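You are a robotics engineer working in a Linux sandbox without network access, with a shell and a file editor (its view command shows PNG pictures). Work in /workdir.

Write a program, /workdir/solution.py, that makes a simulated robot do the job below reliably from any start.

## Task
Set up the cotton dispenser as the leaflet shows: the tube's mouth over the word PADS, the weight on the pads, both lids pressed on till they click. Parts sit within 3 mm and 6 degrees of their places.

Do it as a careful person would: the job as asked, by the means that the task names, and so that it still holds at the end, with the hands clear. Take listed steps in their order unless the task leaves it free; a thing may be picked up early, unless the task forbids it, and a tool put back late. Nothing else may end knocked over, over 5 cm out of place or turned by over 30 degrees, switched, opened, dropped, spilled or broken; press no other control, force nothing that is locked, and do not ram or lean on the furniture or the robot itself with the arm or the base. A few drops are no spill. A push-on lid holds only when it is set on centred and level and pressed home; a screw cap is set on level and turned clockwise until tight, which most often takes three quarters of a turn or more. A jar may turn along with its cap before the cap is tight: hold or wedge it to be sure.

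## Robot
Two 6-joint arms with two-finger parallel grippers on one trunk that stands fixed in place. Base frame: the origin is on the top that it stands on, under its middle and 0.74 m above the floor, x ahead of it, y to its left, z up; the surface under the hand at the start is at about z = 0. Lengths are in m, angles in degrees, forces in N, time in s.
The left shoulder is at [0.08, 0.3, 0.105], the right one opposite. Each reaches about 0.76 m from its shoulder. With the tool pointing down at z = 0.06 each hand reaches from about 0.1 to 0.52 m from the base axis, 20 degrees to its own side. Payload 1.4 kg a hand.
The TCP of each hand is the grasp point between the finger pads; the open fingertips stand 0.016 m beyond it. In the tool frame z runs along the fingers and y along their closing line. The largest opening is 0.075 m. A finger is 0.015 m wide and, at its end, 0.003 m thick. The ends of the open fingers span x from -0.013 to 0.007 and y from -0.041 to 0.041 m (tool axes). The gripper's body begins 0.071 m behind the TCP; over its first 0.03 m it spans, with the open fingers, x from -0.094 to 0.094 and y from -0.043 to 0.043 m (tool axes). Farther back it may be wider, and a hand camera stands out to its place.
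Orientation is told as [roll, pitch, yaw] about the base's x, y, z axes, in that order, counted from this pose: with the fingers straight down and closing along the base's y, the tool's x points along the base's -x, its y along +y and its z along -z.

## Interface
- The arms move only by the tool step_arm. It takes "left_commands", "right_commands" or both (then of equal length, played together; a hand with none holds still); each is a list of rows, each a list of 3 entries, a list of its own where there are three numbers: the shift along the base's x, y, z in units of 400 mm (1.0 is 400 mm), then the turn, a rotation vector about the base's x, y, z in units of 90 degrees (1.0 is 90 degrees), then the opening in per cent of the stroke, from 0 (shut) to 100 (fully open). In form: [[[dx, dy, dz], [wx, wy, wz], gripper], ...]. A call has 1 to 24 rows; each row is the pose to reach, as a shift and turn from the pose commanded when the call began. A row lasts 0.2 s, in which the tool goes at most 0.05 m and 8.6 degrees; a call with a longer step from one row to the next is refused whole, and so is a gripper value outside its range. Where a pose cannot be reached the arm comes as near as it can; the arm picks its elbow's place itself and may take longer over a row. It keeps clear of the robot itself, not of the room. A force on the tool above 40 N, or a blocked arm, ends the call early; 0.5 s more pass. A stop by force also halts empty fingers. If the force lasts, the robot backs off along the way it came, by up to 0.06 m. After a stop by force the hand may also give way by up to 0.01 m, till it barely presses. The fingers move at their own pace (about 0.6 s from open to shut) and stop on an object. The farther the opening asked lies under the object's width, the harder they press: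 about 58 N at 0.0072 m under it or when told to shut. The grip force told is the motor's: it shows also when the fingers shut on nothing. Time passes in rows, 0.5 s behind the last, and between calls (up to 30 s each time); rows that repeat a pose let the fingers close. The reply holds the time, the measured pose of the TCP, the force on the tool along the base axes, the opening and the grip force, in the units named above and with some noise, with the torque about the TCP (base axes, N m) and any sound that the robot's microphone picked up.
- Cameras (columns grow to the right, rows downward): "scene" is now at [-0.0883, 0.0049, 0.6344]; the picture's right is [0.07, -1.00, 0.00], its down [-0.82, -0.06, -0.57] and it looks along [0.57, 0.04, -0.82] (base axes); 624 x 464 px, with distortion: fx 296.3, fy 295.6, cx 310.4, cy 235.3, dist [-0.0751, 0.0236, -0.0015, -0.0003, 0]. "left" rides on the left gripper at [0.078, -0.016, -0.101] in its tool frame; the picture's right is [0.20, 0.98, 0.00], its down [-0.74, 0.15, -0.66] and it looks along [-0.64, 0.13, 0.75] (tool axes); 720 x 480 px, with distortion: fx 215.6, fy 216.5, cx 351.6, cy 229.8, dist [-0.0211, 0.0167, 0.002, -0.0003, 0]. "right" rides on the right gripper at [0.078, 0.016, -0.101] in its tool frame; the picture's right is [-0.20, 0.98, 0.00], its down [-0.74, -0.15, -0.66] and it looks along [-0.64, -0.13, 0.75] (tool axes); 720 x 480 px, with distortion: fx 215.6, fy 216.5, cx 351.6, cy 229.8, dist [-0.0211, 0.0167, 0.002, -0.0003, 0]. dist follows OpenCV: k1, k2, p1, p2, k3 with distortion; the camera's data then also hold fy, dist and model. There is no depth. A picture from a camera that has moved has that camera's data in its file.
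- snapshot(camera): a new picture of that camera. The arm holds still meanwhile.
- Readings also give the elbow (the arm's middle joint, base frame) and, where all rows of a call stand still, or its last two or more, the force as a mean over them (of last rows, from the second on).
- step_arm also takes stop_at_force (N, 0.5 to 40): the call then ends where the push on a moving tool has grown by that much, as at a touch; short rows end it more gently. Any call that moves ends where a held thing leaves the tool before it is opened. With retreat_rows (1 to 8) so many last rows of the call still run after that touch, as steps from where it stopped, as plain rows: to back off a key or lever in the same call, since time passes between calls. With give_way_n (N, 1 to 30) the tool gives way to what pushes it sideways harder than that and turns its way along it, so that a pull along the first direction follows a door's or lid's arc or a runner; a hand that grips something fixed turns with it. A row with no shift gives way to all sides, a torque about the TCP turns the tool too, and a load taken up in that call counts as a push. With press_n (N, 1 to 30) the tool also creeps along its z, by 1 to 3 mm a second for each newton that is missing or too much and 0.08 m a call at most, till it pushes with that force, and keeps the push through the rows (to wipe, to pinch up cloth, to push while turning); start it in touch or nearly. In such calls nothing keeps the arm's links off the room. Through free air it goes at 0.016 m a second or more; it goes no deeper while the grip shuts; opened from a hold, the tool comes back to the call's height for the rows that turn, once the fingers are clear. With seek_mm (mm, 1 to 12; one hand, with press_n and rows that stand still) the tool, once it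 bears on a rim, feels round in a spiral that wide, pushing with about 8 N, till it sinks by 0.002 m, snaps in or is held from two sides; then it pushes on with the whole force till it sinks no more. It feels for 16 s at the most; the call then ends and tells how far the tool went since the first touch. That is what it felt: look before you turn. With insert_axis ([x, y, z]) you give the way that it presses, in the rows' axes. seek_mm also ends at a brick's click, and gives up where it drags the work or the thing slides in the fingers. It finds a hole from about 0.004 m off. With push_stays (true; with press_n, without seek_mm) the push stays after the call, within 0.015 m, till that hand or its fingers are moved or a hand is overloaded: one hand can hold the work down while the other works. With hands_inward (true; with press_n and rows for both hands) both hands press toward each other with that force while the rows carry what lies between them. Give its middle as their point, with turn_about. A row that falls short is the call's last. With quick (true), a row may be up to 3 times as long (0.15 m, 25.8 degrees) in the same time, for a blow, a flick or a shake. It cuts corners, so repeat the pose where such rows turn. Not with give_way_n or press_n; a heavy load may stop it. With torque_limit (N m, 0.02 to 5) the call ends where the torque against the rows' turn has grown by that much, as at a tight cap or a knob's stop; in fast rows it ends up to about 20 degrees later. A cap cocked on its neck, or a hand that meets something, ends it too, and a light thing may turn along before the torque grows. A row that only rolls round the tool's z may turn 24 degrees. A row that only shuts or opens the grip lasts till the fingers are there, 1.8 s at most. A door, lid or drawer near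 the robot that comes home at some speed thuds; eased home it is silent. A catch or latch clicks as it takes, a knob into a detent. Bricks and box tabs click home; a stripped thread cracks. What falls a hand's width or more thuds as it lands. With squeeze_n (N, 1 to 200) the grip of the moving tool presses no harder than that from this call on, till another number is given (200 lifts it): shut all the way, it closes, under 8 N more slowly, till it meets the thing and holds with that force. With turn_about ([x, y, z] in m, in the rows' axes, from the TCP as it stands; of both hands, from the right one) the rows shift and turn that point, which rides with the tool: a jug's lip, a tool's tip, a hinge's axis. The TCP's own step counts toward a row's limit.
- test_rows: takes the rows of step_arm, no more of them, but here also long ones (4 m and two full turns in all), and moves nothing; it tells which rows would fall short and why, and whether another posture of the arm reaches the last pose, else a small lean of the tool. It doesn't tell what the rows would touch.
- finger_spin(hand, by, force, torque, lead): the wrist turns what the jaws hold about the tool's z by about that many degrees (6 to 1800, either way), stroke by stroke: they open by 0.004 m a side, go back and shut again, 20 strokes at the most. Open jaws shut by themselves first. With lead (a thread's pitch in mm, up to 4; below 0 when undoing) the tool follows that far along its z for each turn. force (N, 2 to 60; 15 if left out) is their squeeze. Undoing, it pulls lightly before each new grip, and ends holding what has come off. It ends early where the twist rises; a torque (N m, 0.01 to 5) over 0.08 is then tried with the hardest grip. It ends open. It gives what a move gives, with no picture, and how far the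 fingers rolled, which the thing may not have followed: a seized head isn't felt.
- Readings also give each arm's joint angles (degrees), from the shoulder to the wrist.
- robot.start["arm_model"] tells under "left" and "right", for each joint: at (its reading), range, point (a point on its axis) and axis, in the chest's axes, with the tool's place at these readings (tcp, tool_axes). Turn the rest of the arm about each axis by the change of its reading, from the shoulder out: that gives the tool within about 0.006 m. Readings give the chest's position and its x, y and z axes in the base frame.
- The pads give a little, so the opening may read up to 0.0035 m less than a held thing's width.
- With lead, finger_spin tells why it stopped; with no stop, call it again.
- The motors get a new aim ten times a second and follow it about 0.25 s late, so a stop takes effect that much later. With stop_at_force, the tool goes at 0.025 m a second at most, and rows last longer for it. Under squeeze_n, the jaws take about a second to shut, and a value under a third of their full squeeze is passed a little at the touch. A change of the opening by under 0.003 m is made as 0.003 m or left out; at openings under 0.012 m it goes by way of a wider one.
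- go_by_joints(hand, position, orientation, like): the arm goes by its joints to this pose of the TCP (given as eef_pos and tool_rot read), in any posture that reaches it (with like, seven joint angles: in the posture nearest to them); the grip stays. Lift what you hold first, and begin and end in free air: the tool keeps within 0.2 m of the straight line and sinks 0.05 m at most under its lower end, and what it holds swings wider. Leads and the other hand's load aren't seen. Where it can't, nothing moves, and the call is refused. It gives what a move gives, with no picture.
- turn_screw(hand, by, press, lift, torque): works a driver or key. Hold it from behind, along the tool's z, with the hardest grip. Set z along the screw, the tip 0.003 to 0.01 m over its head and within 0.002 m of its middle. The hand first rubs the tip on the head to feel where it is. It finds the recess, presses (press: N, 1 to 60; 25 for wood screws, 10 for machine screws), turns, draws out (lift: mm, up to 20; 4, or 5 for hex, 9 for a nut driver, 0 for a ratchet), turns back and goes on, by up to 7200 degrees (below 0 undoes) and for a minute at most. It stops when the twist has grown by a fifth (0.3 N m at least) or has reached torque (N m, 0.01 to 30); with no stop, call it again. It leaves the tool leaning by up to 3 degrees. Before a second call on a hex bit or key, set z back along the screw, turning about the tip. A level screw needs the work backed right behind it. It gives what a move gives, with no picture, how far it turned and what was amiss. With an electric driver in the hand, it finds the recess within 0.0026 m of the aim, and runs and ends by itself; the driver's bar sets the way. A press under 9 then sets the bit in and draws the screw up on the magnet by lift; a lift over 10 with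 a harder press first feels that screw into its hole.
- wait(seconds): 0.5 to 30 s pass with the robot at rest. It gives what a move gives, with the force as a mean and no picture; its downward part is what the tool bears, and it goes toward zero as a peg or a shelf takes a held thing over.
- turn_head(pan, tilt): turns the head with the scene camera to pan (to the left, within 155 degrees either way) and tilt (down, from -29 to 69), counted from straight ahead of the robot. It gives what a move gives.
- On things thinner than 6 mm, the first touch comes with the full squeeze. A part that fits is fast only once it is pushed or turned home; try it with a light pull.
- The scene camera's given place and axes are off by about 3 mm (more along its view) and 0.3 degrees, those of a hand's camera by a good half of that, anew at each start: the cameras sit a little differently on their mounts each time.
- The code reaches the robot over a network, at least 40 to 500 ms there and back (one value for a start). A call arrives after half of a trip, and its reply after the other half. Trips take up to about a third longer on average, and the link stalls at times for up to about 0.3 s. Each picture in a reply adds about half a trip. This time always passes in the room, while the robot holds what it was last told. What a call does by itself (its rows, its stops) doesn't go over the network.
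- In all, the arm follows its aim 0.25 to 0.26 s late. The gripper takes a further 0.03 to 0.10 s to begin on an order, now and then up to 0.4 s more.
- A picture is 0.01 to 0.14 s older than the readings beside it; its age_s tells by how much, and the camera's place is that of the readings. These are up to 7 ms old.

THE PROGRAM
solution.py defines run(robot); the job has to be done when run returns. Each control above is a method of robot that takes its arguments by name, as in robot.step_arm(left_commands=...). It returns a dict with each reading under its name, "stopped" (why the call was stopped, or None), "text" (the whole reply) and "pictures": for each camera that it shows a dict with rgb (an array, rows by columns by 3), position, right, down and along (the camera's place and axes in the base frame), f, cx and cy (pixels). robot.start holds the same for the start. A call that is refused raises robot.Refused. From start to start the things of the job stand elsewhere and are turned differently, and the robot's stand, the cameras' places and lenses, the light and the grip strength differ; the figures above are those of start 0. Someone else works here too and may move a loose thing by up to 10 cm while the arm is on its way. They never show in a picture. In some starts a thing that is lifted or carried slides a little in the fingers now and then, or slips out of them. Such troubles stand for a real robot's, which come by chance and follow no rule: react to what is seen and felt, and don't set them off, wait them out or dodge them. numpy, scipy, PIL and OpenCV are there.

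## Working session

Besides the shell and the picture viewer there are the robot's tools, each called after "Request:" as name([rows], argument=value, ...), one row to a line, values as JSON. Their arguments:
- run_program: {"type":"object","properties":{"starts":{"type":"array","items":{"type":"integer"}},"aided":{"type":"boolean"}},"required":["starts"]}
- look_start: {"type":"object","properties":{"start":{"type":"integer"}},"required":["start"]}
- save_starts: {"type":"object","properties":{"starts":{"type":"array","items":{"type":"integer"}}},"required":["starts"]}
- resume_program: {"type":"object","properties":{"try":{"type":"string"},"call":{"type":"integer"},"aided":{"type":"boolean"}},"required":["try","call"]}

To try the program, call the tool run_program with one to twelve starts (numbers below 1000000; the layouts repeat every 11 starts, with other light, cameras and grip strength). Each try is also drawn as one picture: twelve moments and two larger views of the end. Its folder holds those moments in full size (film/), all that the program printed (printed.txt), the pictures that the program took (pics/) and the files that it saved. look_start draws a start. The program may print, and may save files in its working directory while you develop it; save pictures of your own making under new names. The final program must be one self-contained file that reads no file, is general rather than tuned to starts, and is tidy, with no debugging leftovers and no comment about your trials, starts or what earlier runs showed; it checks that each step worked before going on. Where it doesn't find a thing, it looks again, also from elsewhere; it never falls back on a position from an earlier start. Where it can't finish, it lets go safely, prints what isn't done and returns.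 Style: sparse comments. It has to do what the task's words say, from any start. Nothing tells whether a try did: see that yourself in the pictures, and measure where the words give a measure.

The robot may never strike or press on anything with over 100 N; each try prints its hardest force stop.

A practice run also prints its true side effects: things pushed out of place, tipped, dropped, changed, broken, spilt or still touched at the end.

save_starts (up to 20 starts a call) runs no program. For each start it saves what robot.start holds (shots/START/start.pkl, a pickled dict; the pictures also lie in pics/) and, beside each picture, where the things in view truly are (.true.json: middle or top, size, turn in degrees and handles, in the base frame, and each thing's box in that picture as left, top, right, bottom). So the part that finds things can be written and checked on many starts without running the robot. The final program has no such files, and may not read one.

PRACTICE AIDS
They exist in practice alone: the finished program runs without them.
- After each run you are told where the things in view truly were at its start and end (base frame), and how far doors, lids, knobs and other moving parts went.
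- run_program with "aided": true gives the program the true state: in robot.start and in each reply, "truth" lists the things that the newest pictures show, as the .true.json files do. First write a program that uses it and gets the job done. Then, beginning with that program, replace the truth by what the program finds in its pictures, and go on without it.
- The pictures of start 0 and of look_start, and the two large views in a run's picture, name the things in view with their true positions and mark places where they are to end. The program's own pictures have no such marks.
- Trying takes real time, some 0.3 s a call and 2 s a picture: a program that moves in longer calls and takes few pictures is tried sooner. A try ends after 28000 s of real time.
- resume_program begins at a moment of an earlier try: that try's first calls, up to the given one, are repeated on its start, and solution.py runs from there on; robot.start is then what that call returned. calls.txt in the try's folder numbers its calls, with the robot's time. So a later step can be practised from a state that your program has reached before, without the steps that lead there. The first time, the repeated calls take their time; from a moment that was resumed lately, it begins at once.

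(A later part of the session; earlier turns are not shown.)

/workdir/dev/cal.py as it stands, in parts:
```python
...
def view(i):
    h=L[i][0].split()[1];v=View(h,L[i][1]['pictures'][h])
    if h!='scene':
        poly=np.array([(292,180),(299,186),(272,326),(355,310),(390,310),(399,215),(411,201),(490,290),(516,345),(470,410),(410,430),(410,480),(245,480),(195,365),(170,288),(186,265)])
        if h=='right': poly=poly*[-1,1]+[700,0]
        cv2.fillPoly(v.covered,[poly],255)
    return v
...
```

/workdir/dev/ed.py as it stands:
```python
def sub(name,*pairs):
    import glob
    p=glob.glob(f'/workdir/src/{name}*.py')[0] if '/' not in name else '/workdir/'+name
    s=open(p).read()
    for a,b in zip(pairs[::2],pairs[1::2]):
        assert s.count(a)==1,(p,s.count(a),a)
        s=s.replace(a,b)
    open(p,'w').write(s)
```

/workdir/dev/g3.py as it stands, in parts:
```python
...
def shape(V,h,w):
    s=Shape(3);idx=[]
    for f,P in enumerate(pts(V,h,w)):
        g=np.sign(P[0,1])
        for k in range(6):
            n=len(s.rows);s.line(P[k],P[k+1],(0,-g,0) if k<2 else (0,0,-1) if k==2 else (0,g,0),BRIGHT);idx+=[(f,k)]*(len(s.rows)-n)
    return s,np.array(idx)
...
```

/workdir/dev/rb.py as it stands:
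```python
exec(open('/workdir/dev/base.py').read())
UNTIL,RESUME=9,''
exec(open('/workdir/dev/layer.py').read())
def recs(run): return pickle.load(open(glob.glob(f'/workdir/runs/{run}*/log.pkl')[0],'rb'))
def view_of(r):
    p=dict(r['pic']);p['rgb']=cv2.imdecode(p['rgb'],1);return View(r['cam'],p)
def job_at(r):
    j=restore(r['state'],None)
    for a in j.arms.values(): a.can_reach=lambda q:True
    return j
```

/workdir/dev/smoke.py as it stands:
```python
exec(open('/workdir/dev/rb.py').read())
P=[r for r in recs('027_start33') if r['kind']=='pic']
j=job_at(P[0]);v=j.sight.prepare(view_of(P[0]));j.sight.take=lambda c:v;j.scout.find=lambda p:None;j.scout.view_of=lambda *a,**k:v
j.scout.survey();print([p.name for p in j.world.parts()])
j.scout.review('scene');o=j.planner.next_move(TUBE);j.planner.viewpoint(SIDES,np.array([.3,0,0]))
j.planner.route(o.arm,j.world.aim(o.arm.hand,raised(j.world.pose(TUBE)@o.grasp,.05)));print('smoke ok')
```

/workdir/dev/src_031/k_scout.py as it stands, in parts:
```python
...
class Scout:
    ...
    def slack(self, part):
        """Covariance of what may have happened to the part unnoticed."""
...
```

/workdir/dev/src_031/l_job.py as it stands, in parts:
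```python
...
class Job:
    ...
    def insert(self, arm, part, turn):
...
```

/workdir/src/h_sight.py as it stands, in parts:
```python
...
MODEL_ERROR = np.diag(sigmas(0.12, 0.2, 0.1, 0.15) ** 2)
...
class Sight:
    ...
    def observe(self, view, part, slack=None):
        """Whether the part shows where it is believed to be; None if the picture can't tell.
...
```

```bash
cd /workdir && cat src/j_hands.py src/k_scout.py src/l_job.py
```

```text
# ---------------------------------------------------------------- moving the hands

class Hands:
    """Moves a tool, or the part in it, to poses of the filter's world. One arm is out at a time."""

    SCATTER = np.array([0.09, 0, 0.3, 0.2, 0.08, 0.15]) * DEG

    def __init__(self, world, arms, planner):
        self.world, self.arms, self.planner = world, arms, planner

    def park(self, but=None):
        for arm in self.arms.values():
            if arm is not but and np.abs(arm.q - PARKED).max() > 5 * DEG:
                arm.follow(self.planner.route(arm, PARKED), 0.04)

    def travel(self, arm, T):
        self.park(but=arm)
        arm.follow(self.planner.route(arm, self.world.aim(arm.hand, T)), 0.025 if arm.load() else 0.035)

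    def slide(self, arm, T, free=True):
        arm.follow(self.planner.line(arm, T), 0.012 if free else 0.006, free)

    def rise(self, arm, height):
        z = arm.pose[2, 3]
        arm.follow([self.planner.via(arm.hand, arm.q, z + height * t) for t in (0.25, 0.5, 0.75, 1)], 0.012)

    def miss(self, arm, key, goal):
        """How far the tool or the held part is from the goal, and how each joint would move it."""
        T = self.world.pose(key)
        J = jacobian(arm.hand, arm.q + self.world.offset(arm.hand), (inv(self.world.pose(arm.tool)) @ T)[:3, 3])
        return np.r_[(goal - T)[:3, 3], rotvec(goal[:3, :3] @ T[:3, :3].T)], J

    def trim(self, arm, key, goal, tolerance, lenience=1.3):
        """Sets the other joints so that the shoulder alone leads to the goal. True if they were set."""
        for stroke in range(8):
            error, J = self.miss(arm, key, goal)
            weigh = (np.eye(6) - np.outer(J[:, 1] / J[2, 1], np.eye(6)[2])) / tolerance[:, None]
            error, J = weigh @ error, weigh @ J
            worst = max(np.hypot(*error[:2]), np.hypot(*error[3:5]), abs(error[5]))
            if worst < (0.8 + 0.1 * stroke if stroke else lenience):
                break
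            options = []
            for joints in (list(c) for n in range(1, 6) for c in combinations((0, 2, 3, 4, 5), n)):
                turn, A = np.zeros(6), J[:, joints]
                turn[joints] = np.linalg.solve(A.T @ A + np.eye(len(joints)) / (3 * DEG) ** 2, A.T @ error)
                left = np.r_[error - J @ turn, turn / (3 * DEG)]
                options.append((left @ left + 0.3 * np.linalg.norm(A * self.SCATTER[joints]), turn))
            turn = min(options, key=lambda option: option[0])[1]
            arm.stroke(arm.q + turn, (turn != 0) * np.where(arm.heading, arm.heading, 1))
        return stroke == 0

    def lower(self, arm, key, goal, slack):
        """Turns the shoulder till the goal's height is near or something bears; gives the rest."""
        for extra in (0.1 * DEG, 0.35 * DEG, 0.6 * DEG):
            error, J = self.miss(arm, key, goal)
            if -error[2] > slack:
                arm.bow(error[2] / J[2, 1] + extra)
        return -self.miss(arm, key, goal)[0][2]


# ---------------------------------------------------------------- keeping track of the parts

NUDGED = sigmas(4, 0.1, 0.05, 4)
SLIPPED = np.array([1.2 * MM, 0.2 * MM, 1.2 * MM, 0.4 * DEG, 3 * DEG, 0.4 * DEG])
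SEARCH_ORDER = (BLOCK, TONER, BUDS, ROUND_LID, SQUARE_LID, PADS, TUBE, JAR, WEIGHT)


class Scout:
    """Finds the parts, and finds them again when they have moved."""

    def __init__(self, robot, world, sight, planner, hands):
        self.robot, self.world, self.sight, self.planner, self.hands = robot, world, sight, planner, hands
        self.shunned = {part: [] for part in SEARCH_ORDER}  # places where a find did not bear a closer look
        self.lost = {}  # where a part was when it dropped or vanished
        self.backdrops = []  # scene pictures from before that
        self.sure = set()  # seen again from close by
        self.plain = set()  # not too faint for the scene camera

    def slack(self, part):
        """Covariance of what may have happened to the part unnoticed."""
        world = self.world
        if world.parent[part] is None:
            return world.jolt(part, NUDGED)
        if world.parent[part] is part.home:
            return world.jolt(part, sigmas(1.5, min(12, (part.entry - part.seat[2, 3]) / MM / 2), 3, 3))
        A = adjoint(inv(world.value[part]) @ frame(TIP / 2))
        return A * SLIPPED ** 2 @ A.T + world.jolt(part, sigmas(0, 0.3 * (part.height - part.grip.tip) / MM, 0, 2))

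    def sees(self, view, part):
        seen = self.sight.observe(view, part, self.slack(part))
        far = np.linalg.norm(self.world.middle(part) - self.world.pose(view.name)[:3, 3])
        telling = far < 0.34 or (view.name == 'scene' and part in self.plain)
        if seen and view.name == 'scene':
            self.plain.add(part)
        elif seen and far < (0.5 if part in (*LIDS, BUDS, TONER) else 0.36):
            self.sure.add(part)
        return seen if seen or telling else None

    def doubt(self, part):
        self.sure.discard(part)
        self.plain.discard(part)

    def search(self, view, part, around=None):
        """Looks for the part on the table, or only around a point; first on its home if it fell there."""
        self.doubt(part)
        poses, shunned = stances(part), self.shunned[part] * (view.name == 'scene')
        astray = part in (BUDS, TONER) and (part in self.lost or self.planner.whim)
        area = self.planner.table(0.1 if astray else 0.005)
        if around is not None:
            area = np.clip(around[:2] + [[-0.12], [0.12]], *area)
        if part in self.lost and part.home in self.world.value:
            rim = apply(self.world.pose(part.home), np.r_[part.seat[:2, 3], part.entry])
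            if np.hypot(*(rim - self.lost[part])[:2]) < 0.06 and self.sight.search(
                    view, part, [raised(T, rim[2]) for T in poses], rim[:2] + [[-0.03], [0.03]], shunned):
                return True
            poses += fallen_stances(part, bool(view.stale.any() or self.planner.whim))
        return self.sight.search(view, part, poses, area, shunned)

    def track(self, view, part):
        """Like sees, for a loose part; if it is gone, it is looked for round about."""
        seen = self.sees(view, part)
        if seen is False:
            middle = self.world.middle(part)
            if part in self.sure:
                self.lost[part] = middle
            self.search(view, part, middle)
        return seen

    def loose_parts(self):
        return [part for part in SEARCH_ORDER if part in self.world.value and self.world.parent[part] is None]

    def review(self, camera):
        view = self.sight.take(camera)
        for part in self.loose_parts():
            self.track(view, part)
        return view

    def view_of(self, point, hands=SIDES, ignore=()):
        arm, T = self.planner.viewpoint(hands, np.r_[point[:2], max(point[2] - 0.06, 0)], ignore)
        arm.grip(STROKE)
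        self.hands.travel(arm, T)
        return self.review(arm.hand)

    def look(self, arm, part):
        """Updates the block, the part and its home from the hand's camera; whether the part shows."""
        world, view = self.world, self.sight.take(arm.hand)
        if self.sees(view, BLOCK) is False and self.track(self.sight.take('scene'), BLOCK) is False:
            raise Trouble('the block has moved')
        if world.parent[part] is not None:
            if part.home is not BLOCK:
                self.sight.observe(view, part.home)
            return self.sees(view, part)
        seen = self.track(view, part)
        if seen is False:
            raise Trouble(f'the {part.name} is not where it was')
        if seen and lean_of(world.pose(part)) < 45 * DEG and self.sight.face(view, part):
            raise Trouble(f'the {part.name} faces another way')
        return seen

    def confirm(self, part):
        """Takes a close look at a part in doubt, and forgets it unless it is there."""
        for _ in range(2):
            if part in self.loose_parts() and part not in self.sure:
                with suppress(Trouble):
                    view = self.view_of(self.world.middle(part), ignore=[part])
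                    if part in self.sure:
                        self.sight.face(view, part, part in self.lost)
        if part in self.loose_parts() and part not in self.sure:
            self.shunned[part] = self.shunned[part][-3:] + [self.world.pose(part)[:2, 3]]
            self.world.forget(part)
        return part in self.world.value

    def views(self, part):
        """Pictures of the table from ever more places, beginning where the part is likeliest."""
        group = STEPS[:4] if part in STEPS[:4] else STEPS[4:]
        hints = [self.world.middle(other) for other in group if other in self.world.value] or [(0.35, 0, 0)]
        near = self.lost.get(part, np.mean(hints, 0)) - (0.05, 0, 0)  # a hand's camera looks ahead
        self.hands.park()
        view = self.review('scene')
        for backdrop in self.backdrops * (part in self.lost):
            view.compare(backdrop)
        yield view
        points = product((0.2, 0.42), np.linspace(self.planner.tape + 0.1, self.planner.wall - 0.15, 3), [0])
        for point in [near] + sorted(points, key=lambda point: np.linalg.norm(point - near)):
            with suppress(Trouble):
                yield self.view_of(point)
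        self.hands.park()
        for pan in (30, -30, 0):
            self.robot.turn_head(pan=pan, tilt=58)
            yield self.sight.take('scene')

    def find(self, part):
        if not self.confirm(part) and not any(self.search(view, part) and self.confirm(part) for view in self.views(part)):
            raise Trouble(f'the {part.name} is nowhere to be seen')

    def survey(self):
        """Maps the table, calibrates each arm on the block, and makes sure of every part."""
        sight, planner, view = self.sight, self.planner, self.sight.take('scene')
        self.backdrops = [view, view]
        planner.wall = sight.find_line(view, 1, (0.39, 0.9), -MIXES[BRIGHT], 10) or planner.wall
        planner.tape = sight.find_line(view, 1, (-0.6, 0), MIXES[BAMBOO], 6) or planner.tape
        for part in (*LEAFLETS, *SEARCH_ORDER):
            if part not in self.world.value:
                sight.search(view, part, stances(part), BACK_OF_TABLE if part in LEAFLETS else planner.table())
        self.find(BLOCK)
        for hand in SIDES:
            self.view_of(self.world.middle(BLOCK), [hand])
        for part in STEPS[::-1]:
            self.find(part)


# ---------------------------------------------------------------- the job

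class Job:
    def __init__(self, robot):
        self.robot, self.world = robot, World()
        self.arms = {hand: Arm(robot, hand, self.world) for hand in SIDES}
        self.sight = Sight(robot, self.world, self.arms)
        self.planner = Planner(self.world, self.arms)
        self.hands = Hands(self.world, self.arms, self.planner)
        self.scout = Scout(robot, self.world, self.sight, self.planner, self.hands)
        self.clicked = []

    def begin(self):
        for hand, arm in self.arms.items():
            self.sight.find_fingers(View(hand, self.robot.start['pictures'][hand]))
            lift = [self.planner.via(hand, arm.q, arm.pose[2, 3] + dz) for dz in (0.02, 0.04, 0.06, 0.08)]
            arm.follow(lift + [PARKED])
        self.persist(self.scout.survey)

    def pick(self, part, plan):
        world, hands, arm = self.world, self.hands, plan.arm

        def grasp(lift=0.0):
            return raised(world.pose(part) @ plan.grasp, lift)

        arm.hold = plan.grip
        arm.grip(gape(arm.hold.width))
        hands.travel(arm, grasp(hover(part)))
        seen = self.scout.look(arm, part)
        hands.slide(arm, grasp(6 * MM))
        if not self.scout.look(arm, part) and not seen:
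            self.scout.doubt(part)
            raise Trouble(f'the {part.name} does not show between the fingers')
        hands.trim(arm, arm.tool, grasp(), sigmas(0.9 if arm.hold.width < 0.03 else 1.4, 1, 3, 2.5))
        hands.lower(arm, arm.tool, grasp(), 2 * MM)
        arm.grip(0, part.squeeze)
        if not arm.grips():
            self.scout.doubt(part)
            raise Trouble(f'the fingers did not close on the {part.name}')
        world.attach(part, arm.tool)
        world.loosen(part, world.jolt(part, sigmas(1, 0.3, 0.7, 2), arm.hold.tip))
        hands.rise(arm, hover(part))

    def set_down(self, arm, part, spot):
        world, hands = self.world, self.hands
        hands.travel(arm, raised(spot, 0.025) @ inv(world.value[part]))
        self.scout.look(arm, part)
        hands.slide(arm, raised(spot, 4 * MM) @ inv(world.value[part]))
        hands.lower(arm, part, spot, MM)
        arm.grip(gape(arm.width))
        world.attach(part, None)
        world.loosen(part, world.jolt(part, sigmas(1.5, 3, 3, 2)))
        if lean_of(spot) < 60 * DEG:
            world.assume(None, part, righted(world.pose(part)), RESTING)
        if part in self.scout.lost:
            self.scout.lost[part] = world.middle(part)
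            self.scout.doubt(part)
        hands.rise(arm, hover(part))

    def enter(self, arm, part, turn):
        """Aims the held part at its home's opening and lowers it in; False if it catches on the rim."""
        world, hands = self.world, self.hands

        def goal(height):
            return world.pose(part.home) @ upright(*part.seat[:2, 3], height, turn)

        def tool(height):
            return goal(height) @ inv(world.value[part])

        tolerance = sigmas(0.5 * part.play / MM, 1, 1.6, 0.9 if part.period == 90 * DEG else 1.8 if part.period else 8)
        hands.travel(arm, tool(part.entry + 0.015))
        for k in range(5):
            if self.scout.look(arm, part) is False:
                raise Trouble(f'the {part.name} does not show in the fingers')
            if not 2 * MM < self.level(part) - part.entry < 8 * MM:
                hands.slide(arm, tool(part.entry + 5.5 * MM))
                hands.trim(arm, part, goal(part.entry), tolerance)
            elif hands.trim(arm, part, goal(part.entry), tolerance, 1.1 + 0.2 * k):
                break
        if hands.lower(arm, part, goal(part.entry - 4.5 * MM), 2 * MM) > 2.5 * MM:
            return False
        for height in sorted({max(sunk(part), part.entry - 0.015), sunk(part)}, reverse=True):
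            if self.level(part) > height + 6 * MM:
                hands.slide(arm, tool(height), free=False)
            if hands.lower(arm, part, goal(height), 1.8 * MM) > 5 * MM:
                return False
        self.scout.look(arm, part)
        if self.level(part) > sunk(part) + 3.5 * MM:
            return False
        for k in range(4 if part is BUDS else 0):  # no wall guides the sheaf: it lands where it is let go
            if hands.trim(arm, part, goal(self.level(part)), sigmas(0.6, 1, 1.2, 30), 1 + 0.2 * k):
                break
            self.scout.look(arm, part)
        return True

    def insert(self, arm, part, turn):
        arm.heard = ''
        for _ in range(3):
            if self.enter(arm, part, turn):
                break
            self.hands.rise(arm, 0.012 + max(part.entry - self.level(part), 0))
        else:
            raise Trouble(f'the {part.name} does not go into the {part.home.name}')
        arm.grip(part.grip.width + 8 * MM)
        self.settle(part)
        self.hands.rise(arm, max(part.height, part.entry - sunk(part)) - part.grip.tip + 0.02)
        self.scout.look(arm, part)
        if arm.heard_click():
            self.clicked.append(part)

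    def settle(self, part):
        """Takes it that a part let go in its home has dropped onto its seat."""
        self.world.attach(part, part.home)
        seat = part.seat @ upright(0, 0, 0, yaw_of(self.world.value[part]))
        self.world.put(part, seat, sigmas(0.6 * part.play / MM, 1.5, 0.5, 2), part.home)

    def level(self, part):
        """Height of the part's foot in its home; infinite unless it is over the opening."""
        place = self.world.relative(part.home, part)[0][:3, 3]
        return place[2] if np.hypot(*(place - part.seat[:3, 3])[:2]) < 0.025 else np.inf

    def seated(self, part):
        if part not in self.world.value or self.world.parent[part] is not part.home:
            return False
        T = inv(part.seat) @ self.world.value[part]
        return T[2, 3] < 4 * MM and lean_of(T) < 5 * DEG and abs(wrap(yaw_of(T), part.period or DEG)) < 4.5 * DEG

    def install(self, part):
        scout = self.scout
        for _ in range(4):
            if self.seated(part):
                return
            view = scout.review('scene')
            for other in scout.loose_parts():
                scout.confirm(other)
            scout.find(BLOCK)
            scout.find(part)
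            scout.backdrops[1:] = [view]
            plan = self.planner.next_move(part)
            self.pick(part, plan)
            if plan.spot is None:
                self.insert(plan.arm, part, plan.turn)
            else:
                self.set_down(plan.arm, part, plan.spot @ upright(0, 0, 0, plan.turn))
        raise Trouble(f'the {part.name} does not sit right')

    def press(self, lid):
        """Bears down on the knob with the shut fingertips, ever harder, till the lid clicks."""
        world, hands = self.world, self.hands

        def knob():
            return apply(world.pose(lid), UP * lid.height)

        def lever(hand):
            _, joints, axes = skeleton(hand, world.aim(hand, poses))
            return (np.cross(axes, knob() - joints)[..., 3:, 2] ** 2).sum(-1) / 0.01 ** 2

        corner = np.where(TILTS > 0, -5.5, 5)[:, None, None] * MM * ATTITUDES[..., 0] + ATTITUDES @ TIP
        poses = frame(knob() - corner, ATTITUDES)
        arm, T = self.planner.best(SIDES, poses, 0, [lid, lid.home], (0, 0.02), lever)
        T = frame(-knob()) @ T
        arm.grip(0)
        hands.travel(arm, frame(knob() + UP * 0.02) @ T)
        if not self.scout.look(arm, lid) or not self.seated(lid):
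            raise Trouble(f'the {lid.name} does not lie level')
        hands.slide(arm, frame(knob() + UP * 5 * MM) @ T)
        hands.trim(arm, arm.tool, frame(knob()) @ T, sigmas(1, 1, 3, 5))
        hands.lower(arm, arm.tool, frame(knob()) @ T, 2 * MM)
        arm.heard = ''
        for push in (9, 14, 19, 24, 29):
            arm.bow(0.3 * DEG, push)
            if arm.heard_click():
                self.clicked.append(lid)
                return hands.rise(arm, 0.025)
        raise Trouble(f'the {lid.name} did not click')

    def step(self, part):
        self.install(part)
        if part in LIDS and part not in self.clicked:
            self.press(part)

    def follow_drop(self, arm, part):
        """Looks whether a part that slipped out has landed in its home; if not, it must be searched for."""
        above = self.level(part) - part.entry
        self.scout.lost[part] = self.world.middle(part)
        self.settle(part)
        landed = above < -2 * MM
        try:
            self.hands.rise(arm, 0.04)
            arm.grip(STROKE)
            landed = (above < 0.04 and self.scout.look(arm, part)) or landed
        finally:
            if not landed:
                self.world.forget(part)

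    def recover(self):
        """Frees the hands and takes them out of the way."""
        for arm in self.arms.values():
            arm.rest()
            part = arm.load()
            if part and arm.grips():
                self.hands.rise(arm, 0.02 + max(part.entry - self.level(part), 0))
                self.set_down(arm, part, self.planner.rest_for(arm, part))
            elif part:
                self.follow_drop(arm, part)
            elif arm.pose[2, 3] < 0.22:
                if arm.opening == 0 and arm.width > 3 * MM:
                    arm.grip(arm.width + 0.012)
                self.hands.rise(arm, 0.05)
        self.hands.park()

    def persist(self, action, *args, tries=12):
        """Recovers and tries again after each trouble, unless it is the same one over and over."""
        setbacks = []
        while len(setbacks) < tries and (len(setbacks) < 4 or len(set(setbacks[-4:])) > 1):
            try:
                self.planner.whim = 1.5 * max(len(setbacks) - 1, 0)
                if setbacks:
                    self.recover()
                return action(*args)
            except Trouble as trouble:
                print(f'Setback: {trouble}.')
                setbacks.append(str(trouble))
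        raise Trouble(setbacks[-1])

    def work(self):
        self.begin()
        for part in STEPS:
            self.persist(self.step, part)

    def undone(self):
        return [part.name for part in STEPS if not self.seated(part) or (part in LIDS and part not in self.clicked)]


def run(robot):
    job = Job(robot)
    with suppress(Trouble):
        job.work()
    with suppress(Trouble):
        job.persist(job.recover, tries=3)
    if job.undone():
        print('Not done:', ', '.join(job.undone()) + '.')
```

```bash
cd /workdir && python - <<'EOF'
import sys
sys.path.insert(0,'dev')
from ed import sub
sub('h_', '''    def observe(self, view, part, slack=None):
        """Whether the part shows where it is believed to be; None if the picture can't tell.

        slack is the covariance of a disturbance that it may or may not have met.
''', '''    def observe(self, view, part, slack=None, sure=False):
        """Whether the part shows where it is believed to be; None if the picture can't tell.

        slack is the covariance of a disturbance that it may or may not have met.
        A part that has been made sure of before needs less proof.
''',
'''        prior, proof = H @ world.cov @ H.T + 4 * MODEL_ERROR, shape.proof * (0.8 if view.name == 'scene' else 1)
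''', '''        proof = 0.8 * shape.proof if view.name == 'scene' else min(shape.proof, 0.34) if sure else shape.proof
        prior = H @ world.cov @ H.T + 4 * MODEL_ERROR
''')
sub('k_', "seen = self.sight.observe(view, part, self.slack(part))", "seen = self.sight.observe(view, part, self.slack(part), part in self.sure)")
EOF
grep -n "observe" src/*.py dev/layer.py dev/smoke.py dev/x2.py; cat dev/build.sh; cat dev/ov.sh
```

```text
src/h_sight.py:98:    def observe(self, view, part, slack=None, sure=False):
src/h_sight.py:172:        return self.observe(view, part)
src/k_scout.py:30:        seen = self.sight.observe(view, part, self.slack(part), part in self.sure)
src/k_scout.py:91:                self.sight.observe(view, part.home)
dev/layer.py:81:@hook(Sight, 'observe')
#!/bin/bash
# usage: build.sh [until] [resume checkpoint] [extra file]
cd /workdir
{ cat src/*.py; echo; echo "UNTIL, RESUME = ${1:-9}, '${2:+/workdir/$2}'"; cat dev/layer.py; [ -n "$3" ] && cat $3; } > solution.py
python -c "import solution"
#!/bin/bash
# overview of a batch
cd /workdir
for d in runs/$1_*; do echo "-- $d $(tail -1 $d/out.txt)"; grep "TROUBLE step\|!! moved\|!! DROP\|Traceback\|CAP\|!! step_arm\|!! go" $d/out.txt | grep -v "heard: snap'\]" | cut -c1-${2:-150}; done
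```

```bash
cd /workdir && cat dev/layer.py; cat dev/smoke.py
```

```text
# ================================================================ dev layer
import pickle, time, io, traceback
np.set_printoptions(precision=2, suppress=True, linewidth=190)
ALLP = LEAFLETS + [BLOCK] + list(STEPS)
TN = {'dispenser block': BLOCK, 'pad tube': TUBE, 'cotton pad stack': PADS, 'steel weight': WEIGHT, 'round bamboo lid': ROUND_LID, 'square bud jar': JAR, 'cotton bud sheaf': BUDS, 'square bamboo lid': SQUARE_LID, 'toner bottle': TONER}
GRIPS = [g for p in STEPS for g in p.grips]
class D: bad = 0; out = None; n = 0; t = 0; truth = {}; t0 = time.time(); recs = []; job = None; last = None; pic = None
def L(*a):
    if D.out: print(f'[{D.n} {D.t:.0f}]', *a, file=D.out, flush=True)
class Pk(pickle.Pickler):
    def persistent_id(s, o):
        if isinstance(o, Part): return ALLP.index(o)
        if isinstance(o, Grip): return 100 + GRIPS.index(o)
        if isinstance(o, Spy): return -1
class Up(pickle.Unpickler):
    robot = None
    def persistent_load(s, i): return s.robot if i < 0 else GRIPS[i - 100] if i >= 100 else ALLP[i] if i < len(ALLP) else "stub%d" % i
def dumps(o):
    f = io.BytesIO(); Pk(f).dump(o); return f.getvalue()
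def loads(b, robot=None):
    u = Up(io.BytesIO(b)); u.robot = robot; return u.load()
def plain(o): return {k: v for k, v in vars(o).items() if k not in ('robot', 'world', 'arms', 'sight', 'planner', 'view', 'hands', 'scout', 'backdrops')}
def pieces(job): return dict(job=job, world=job.world, planner=job.planner, sight=job.sight, scout=job.scout, **job.arms)
def state(job): return dumps({k: plain(o) for k, o in pieces(job).items()})
def restore(b, robot):
    job = Job.__new__(Job); job.robot = robot; job.world = World(); job.arms = {}
    for h in SIDES:
        a = job.arms[h] = Arm.__new__(Arm); a.robot, a.world = robot, job.world
    job.sight = Sight(robot, job.world, job.arms); job.planner = Planner(job.world, job.arms)
    job.hands = Hands(job.world, job.arms, job.planner); job.scout = Scout(robot, job.world, job.sight, job.planner, job.hands); job.clicked = []
    S = loads(b, robot)
    for k, o in pieces(job).items(): vars(o).update(S.get(k, {}))
    return job
class Spy:
    def __init__(s, r): s.r = r; s.start = r.start; s.Refused = r.Refused; s.note(r.start)
    def note(s, rep):
        D.t = rep.get('time_s', D.t)
        tr = rep.get('truth') or []
        for t in (tr['things'] if isinstance(tr, dict) and 'things' in tr else tr):
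            if isinstance(t, dict) and t.get('name') in TN:
                p = TN[t['name']]; o = D.truth.get(p); D.truth[p] = dict(t, n=D.n)
                if o and D.job and not isinstance(D.job.world.parent.get(p), (tuple, Part)) and np.linalg.norm(np.subtract(o['centre'], t['centre'])) > .006:
                    L('!! moved', p.name, o['centre'], t['centre'], 'tilt', t.get('tilt'), 'yaw', o['yaw'], t['yaw'])
    def __getattr__(s, name):
        def call(**kw):
            D.n += 1
            if time.time() - D.t0 > getattr(D, 'cap', 2300): L('CAP'); raise KeyboardInterrupt
            rep = getattr(s.r, name)(**kw); s.note(rep)
            if name == 'snapshot':
                D.pic = D.n
                p = dict(rep['pictures'][kw['camera']]); p['rgb'] = cv2.imencode('.png', np.asarray(p['rgb'], np.uint8))[1]
                D.recs.append(dict(n=D.n, kind='pic', cam=kw['camera'], pic=p, state=state(D.job), truth=dumps(D.truth)))
            elif name != 'test_rows':
                D.last = rep
                D.recs.append(dict(n=D.n, kind=name, kw=kw, rep={k: v for k, v in rep.items() if k not in ('pictures', 'truth')}))
                odd = [l for l in rep['text'].split('\n') if not l.startswith(('time_s', 'left_', 'right_', 'chest', 'head', 'left joints', 'right joints', 'stops so far')) and l.strip()]
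                if rep['stopped'] or odd: L('!!', name, odd)
                for h, a in D.job.arms.items() if D.job else ():
                    if a.load() and abs(rep[h + '_width'] - a.width) > .25 * MM and a.opening == 0: L('!! width', a.width, rep[h + '_width'], rep[h + '_grip_force'])
            elif 'fall short' in rep['text']: L('  short:', rep['text'][:170].replace('\n', ' '))
            return rep
        return call
def hook(cls, name):
    def deco(f):
        if hasattr(cls, name):
            orig = getattr(cls, name)
            setattr(cls, name, lambda s, *a, **k: f(lambda: orig(s, *a, **k), s, *a, **k))
    return deco
def mmdeg(v): return np.r_[v[:3] / MM, v[3:] / DEG]
def vs_truth(w, part):
    t = D.truth.get(part)
    if not t or part not in w.value: return ''
    T = w.pose(part); c = apply(T, UP * part.height / 2)
    return 'err%s %s %.1f' % ('' if t['n'] == D.pic else '(old)', ((c - t['centre']) / MM).round(1), wrap(yaw_of(T) - t.get('yaw', 0) * DEG, part.period or 1e-6) / DEG)
FITS = []
@hook(View, 'fit')
def _(go, s, *a, **k):
    f = go(); FITS.append(f); return f
@hook(Sight, 'observe')
def _(go, s, view, part, *a, **k):
    FITS.clear(); M = s.world.relative(view.name, part)[0]; R = s.world.pose(part)[:3, :3]
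    r = go(); d = untwist(inv(M) @ s.world.relative(view.name, part)[0])
    L('    obs', view.name, part.name, r, ' '.join('q%.2f s%.0f n%d' % (f.quality, f.strain, f.count) if f else '-' for f in FITS), 'd', mmdeg(np.r_[R @ d[:3], R @ d[3:]]).round(1), vs_truth(s.world, part))
    D.recs.append(dict(n=D.pic, kind='obs', part=ALLP.index(part), res=r, before=M, after=s.world.relative(view.name, part)[0], fits=[f and tuple(f) for f in FITS]))
    return r
@hook(Sight, 'search')
def _(go, s, view, part, *a, **k):
    t = time.time(); r = go(); L('  search', view.name, part.name, r, '%.1fs' % (time.time() - t), vs_truth(s.world, part)); return r
@hook(Sight, 'candidates')
def _(go, s, *a, **k):
    r = go(); L('    cands', [(round(float(c[0]), 2), *(c[1][:2, 3] * 1000).round().astype(int).tolist()) for c in r[:4]]); return r
@hook(Sight, 'find_fingers')
def _(go, s, view):
    FITS.clear(); go(); L('fingers', view.name, [f and round(f.quality, 2) for f in FITS], mmdeg(untwist(s.world.value[view.name])))
@hook(Arm, 'follow')
def _(go, s, path, *a, **k):
    go(); L('   follow', s.hand, 'to', (s.q / DEG).round(), 'miss', (s.q - path[-1]) / DEG, 'mm', ((s.pose - forward(s.hand, np.array(path[-1])))[:3, 3] / MM).round(1), 'F', s.force)
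@hook(Arm, 'stroke')
def _(go, s, goal, way):
    q = s.q; go(); L('   stroke', way.astype(int), 'by', (goal - q) / DEG, 'miss', (s.q - goal) / DEG)
@hook(Arm, 'bow')
def _(go, s, angle, push=0):
    q = s.q; go(); L('   bow %.2f push %.0f' % (angle / DEG, push), 'moved', (s.q - q) / DEG, 'F', s.force)
@hook(Arm, 'grip')
def _(go, s, *a, **k):
    go(); L('   grip', a, 'width %.1f' % (s.width / MM), D.last and D.last[s.hand + '_grip_force'])
@hook(Hands, 'trim')
def _(go, s, arm, key, goal, *a, **k):
    def e():
        e, J = s.miss(arm, key, goal); r = e - J[:, 1] * e[2] / J[2, 1]; r[2] = e[2]; return mmdeg(r)
    e0 = e(); r = go(); L('  trim', e0, '->', e()); return r
@hook(Hands, 'lower')
def _(go, s, arm, key, goal, *a, **k):
    r = go(); L('  lower rest', mmdeg(-s.miss(arm, key, goal)[0])); return r
for nm in ('pick', 'insert', 'press', 'step', 'recover', 'set_down'):
    @hook(Job, nm)
    def _(go, s, *a, nm=nm, **k):
        part = next((x for x in a if isinstance(x, Part)), None)
        if nm == 'recover':
            D.bad += 1; open(f'ck_{D.n}.pkl', 'wb').write(state(s))
            if D.bad > getattr(D, "most", 7): raise KeyboardInterrupt
        L('==', nm, part and part.name, 'real %.0fs' % (time.time() - D.t0))
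        if nm == 'step':
            open(f'ck_{D.n}.pkl', 'wb').write(state(s))
            if STEPS.index(part) >= UNTIL: raise KeyboardInterrupt
        try: r = go()
        except Trouble as t: L('TROUBLE', nm, t); raise
        if nm in ('insert', 'press') and part in D.truth and BLOCK in D.truth:
            b = D.truth[BLOCK]; t = D.truth[part]
            L('== true in block', (spin(2, -b['yaw'] * DEG) @ (np.array(t['centre']) - b['centre']) / MM).round(1), 'yaw', round(wrap((t.get('yaw', 0) - b['yaw']) * DEG, part.period or 1e-6) / DEG, 1), 'est in home', mmdeg(untwist(s.world.value[part])) if part in s.world.value else None)
        return r
_run, _init = run, Job.__init__
def run(robot):
    D.out = open('out.txt', 'w'); spy = Spy(robot)
    def init(s, r):
        if RESUME:
            vars(s).update(vars(restore(open(RESUME, 'rb').read(), spy))); Job.begin = lambda s: s.recover() if any(a.load() for a in s.arms.values()) else None; D.n = int(RESUME.split('_')[-1][:-4])
        else: _init(s, r)
        D.job = s
    Job.__init__ = init
    try: _run(spy)
    except KeyboardInterrupt: pass
    except Exception: L(traceback.format_exc()); print(traceback.format_exc()[-90:])
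    finally:
        L('END real %.0fs' % (time.time() - D.t0)); pickle.dump(D.recs, open('log.pkl', 'wb'))
exec(open('/workdir/dev/rb.py').read())
P=[r for r in recs('027_start33') if r['kind']=='pic']
j=job_at(P[0]);v=j.sight.prepare(view_of(P[0]));j.sight.take=lambda c:v;j.scout.find=lambda p:None;j.scout.view_of=lambda *a,**k:v
j.scout.survey();print([p.name for p in j.world.parts()])
j.scout.review('scene');o=j.planner.next_move(TUBE);j.planner.viewpoint(SIDES,np.array([.3,0,0]))
j.planner.route(o.arm,j.world.aim(o.arm.hand,raised(j.world.pose(TUBE)@o.grasp,.05)));print('smoke ok')
```

```bash
cd /workdir && echo "D.most = 12; D.cap = 3300" > /tmp/x.py && dev/build.sh 9 "" /tmp/x.py && python dev/smoke.py && df -h . | tail -1 && du -sh runs
```

```text
['leaflet', 'leaflet', 'block', 'toner', 'bud sheaf', 'round lid', 'square lid', 'pad stack', 'tube', 'weight']
smoke ok
/dev/vda        252G  8.7G   73G  11% /
6.2G	runs
```

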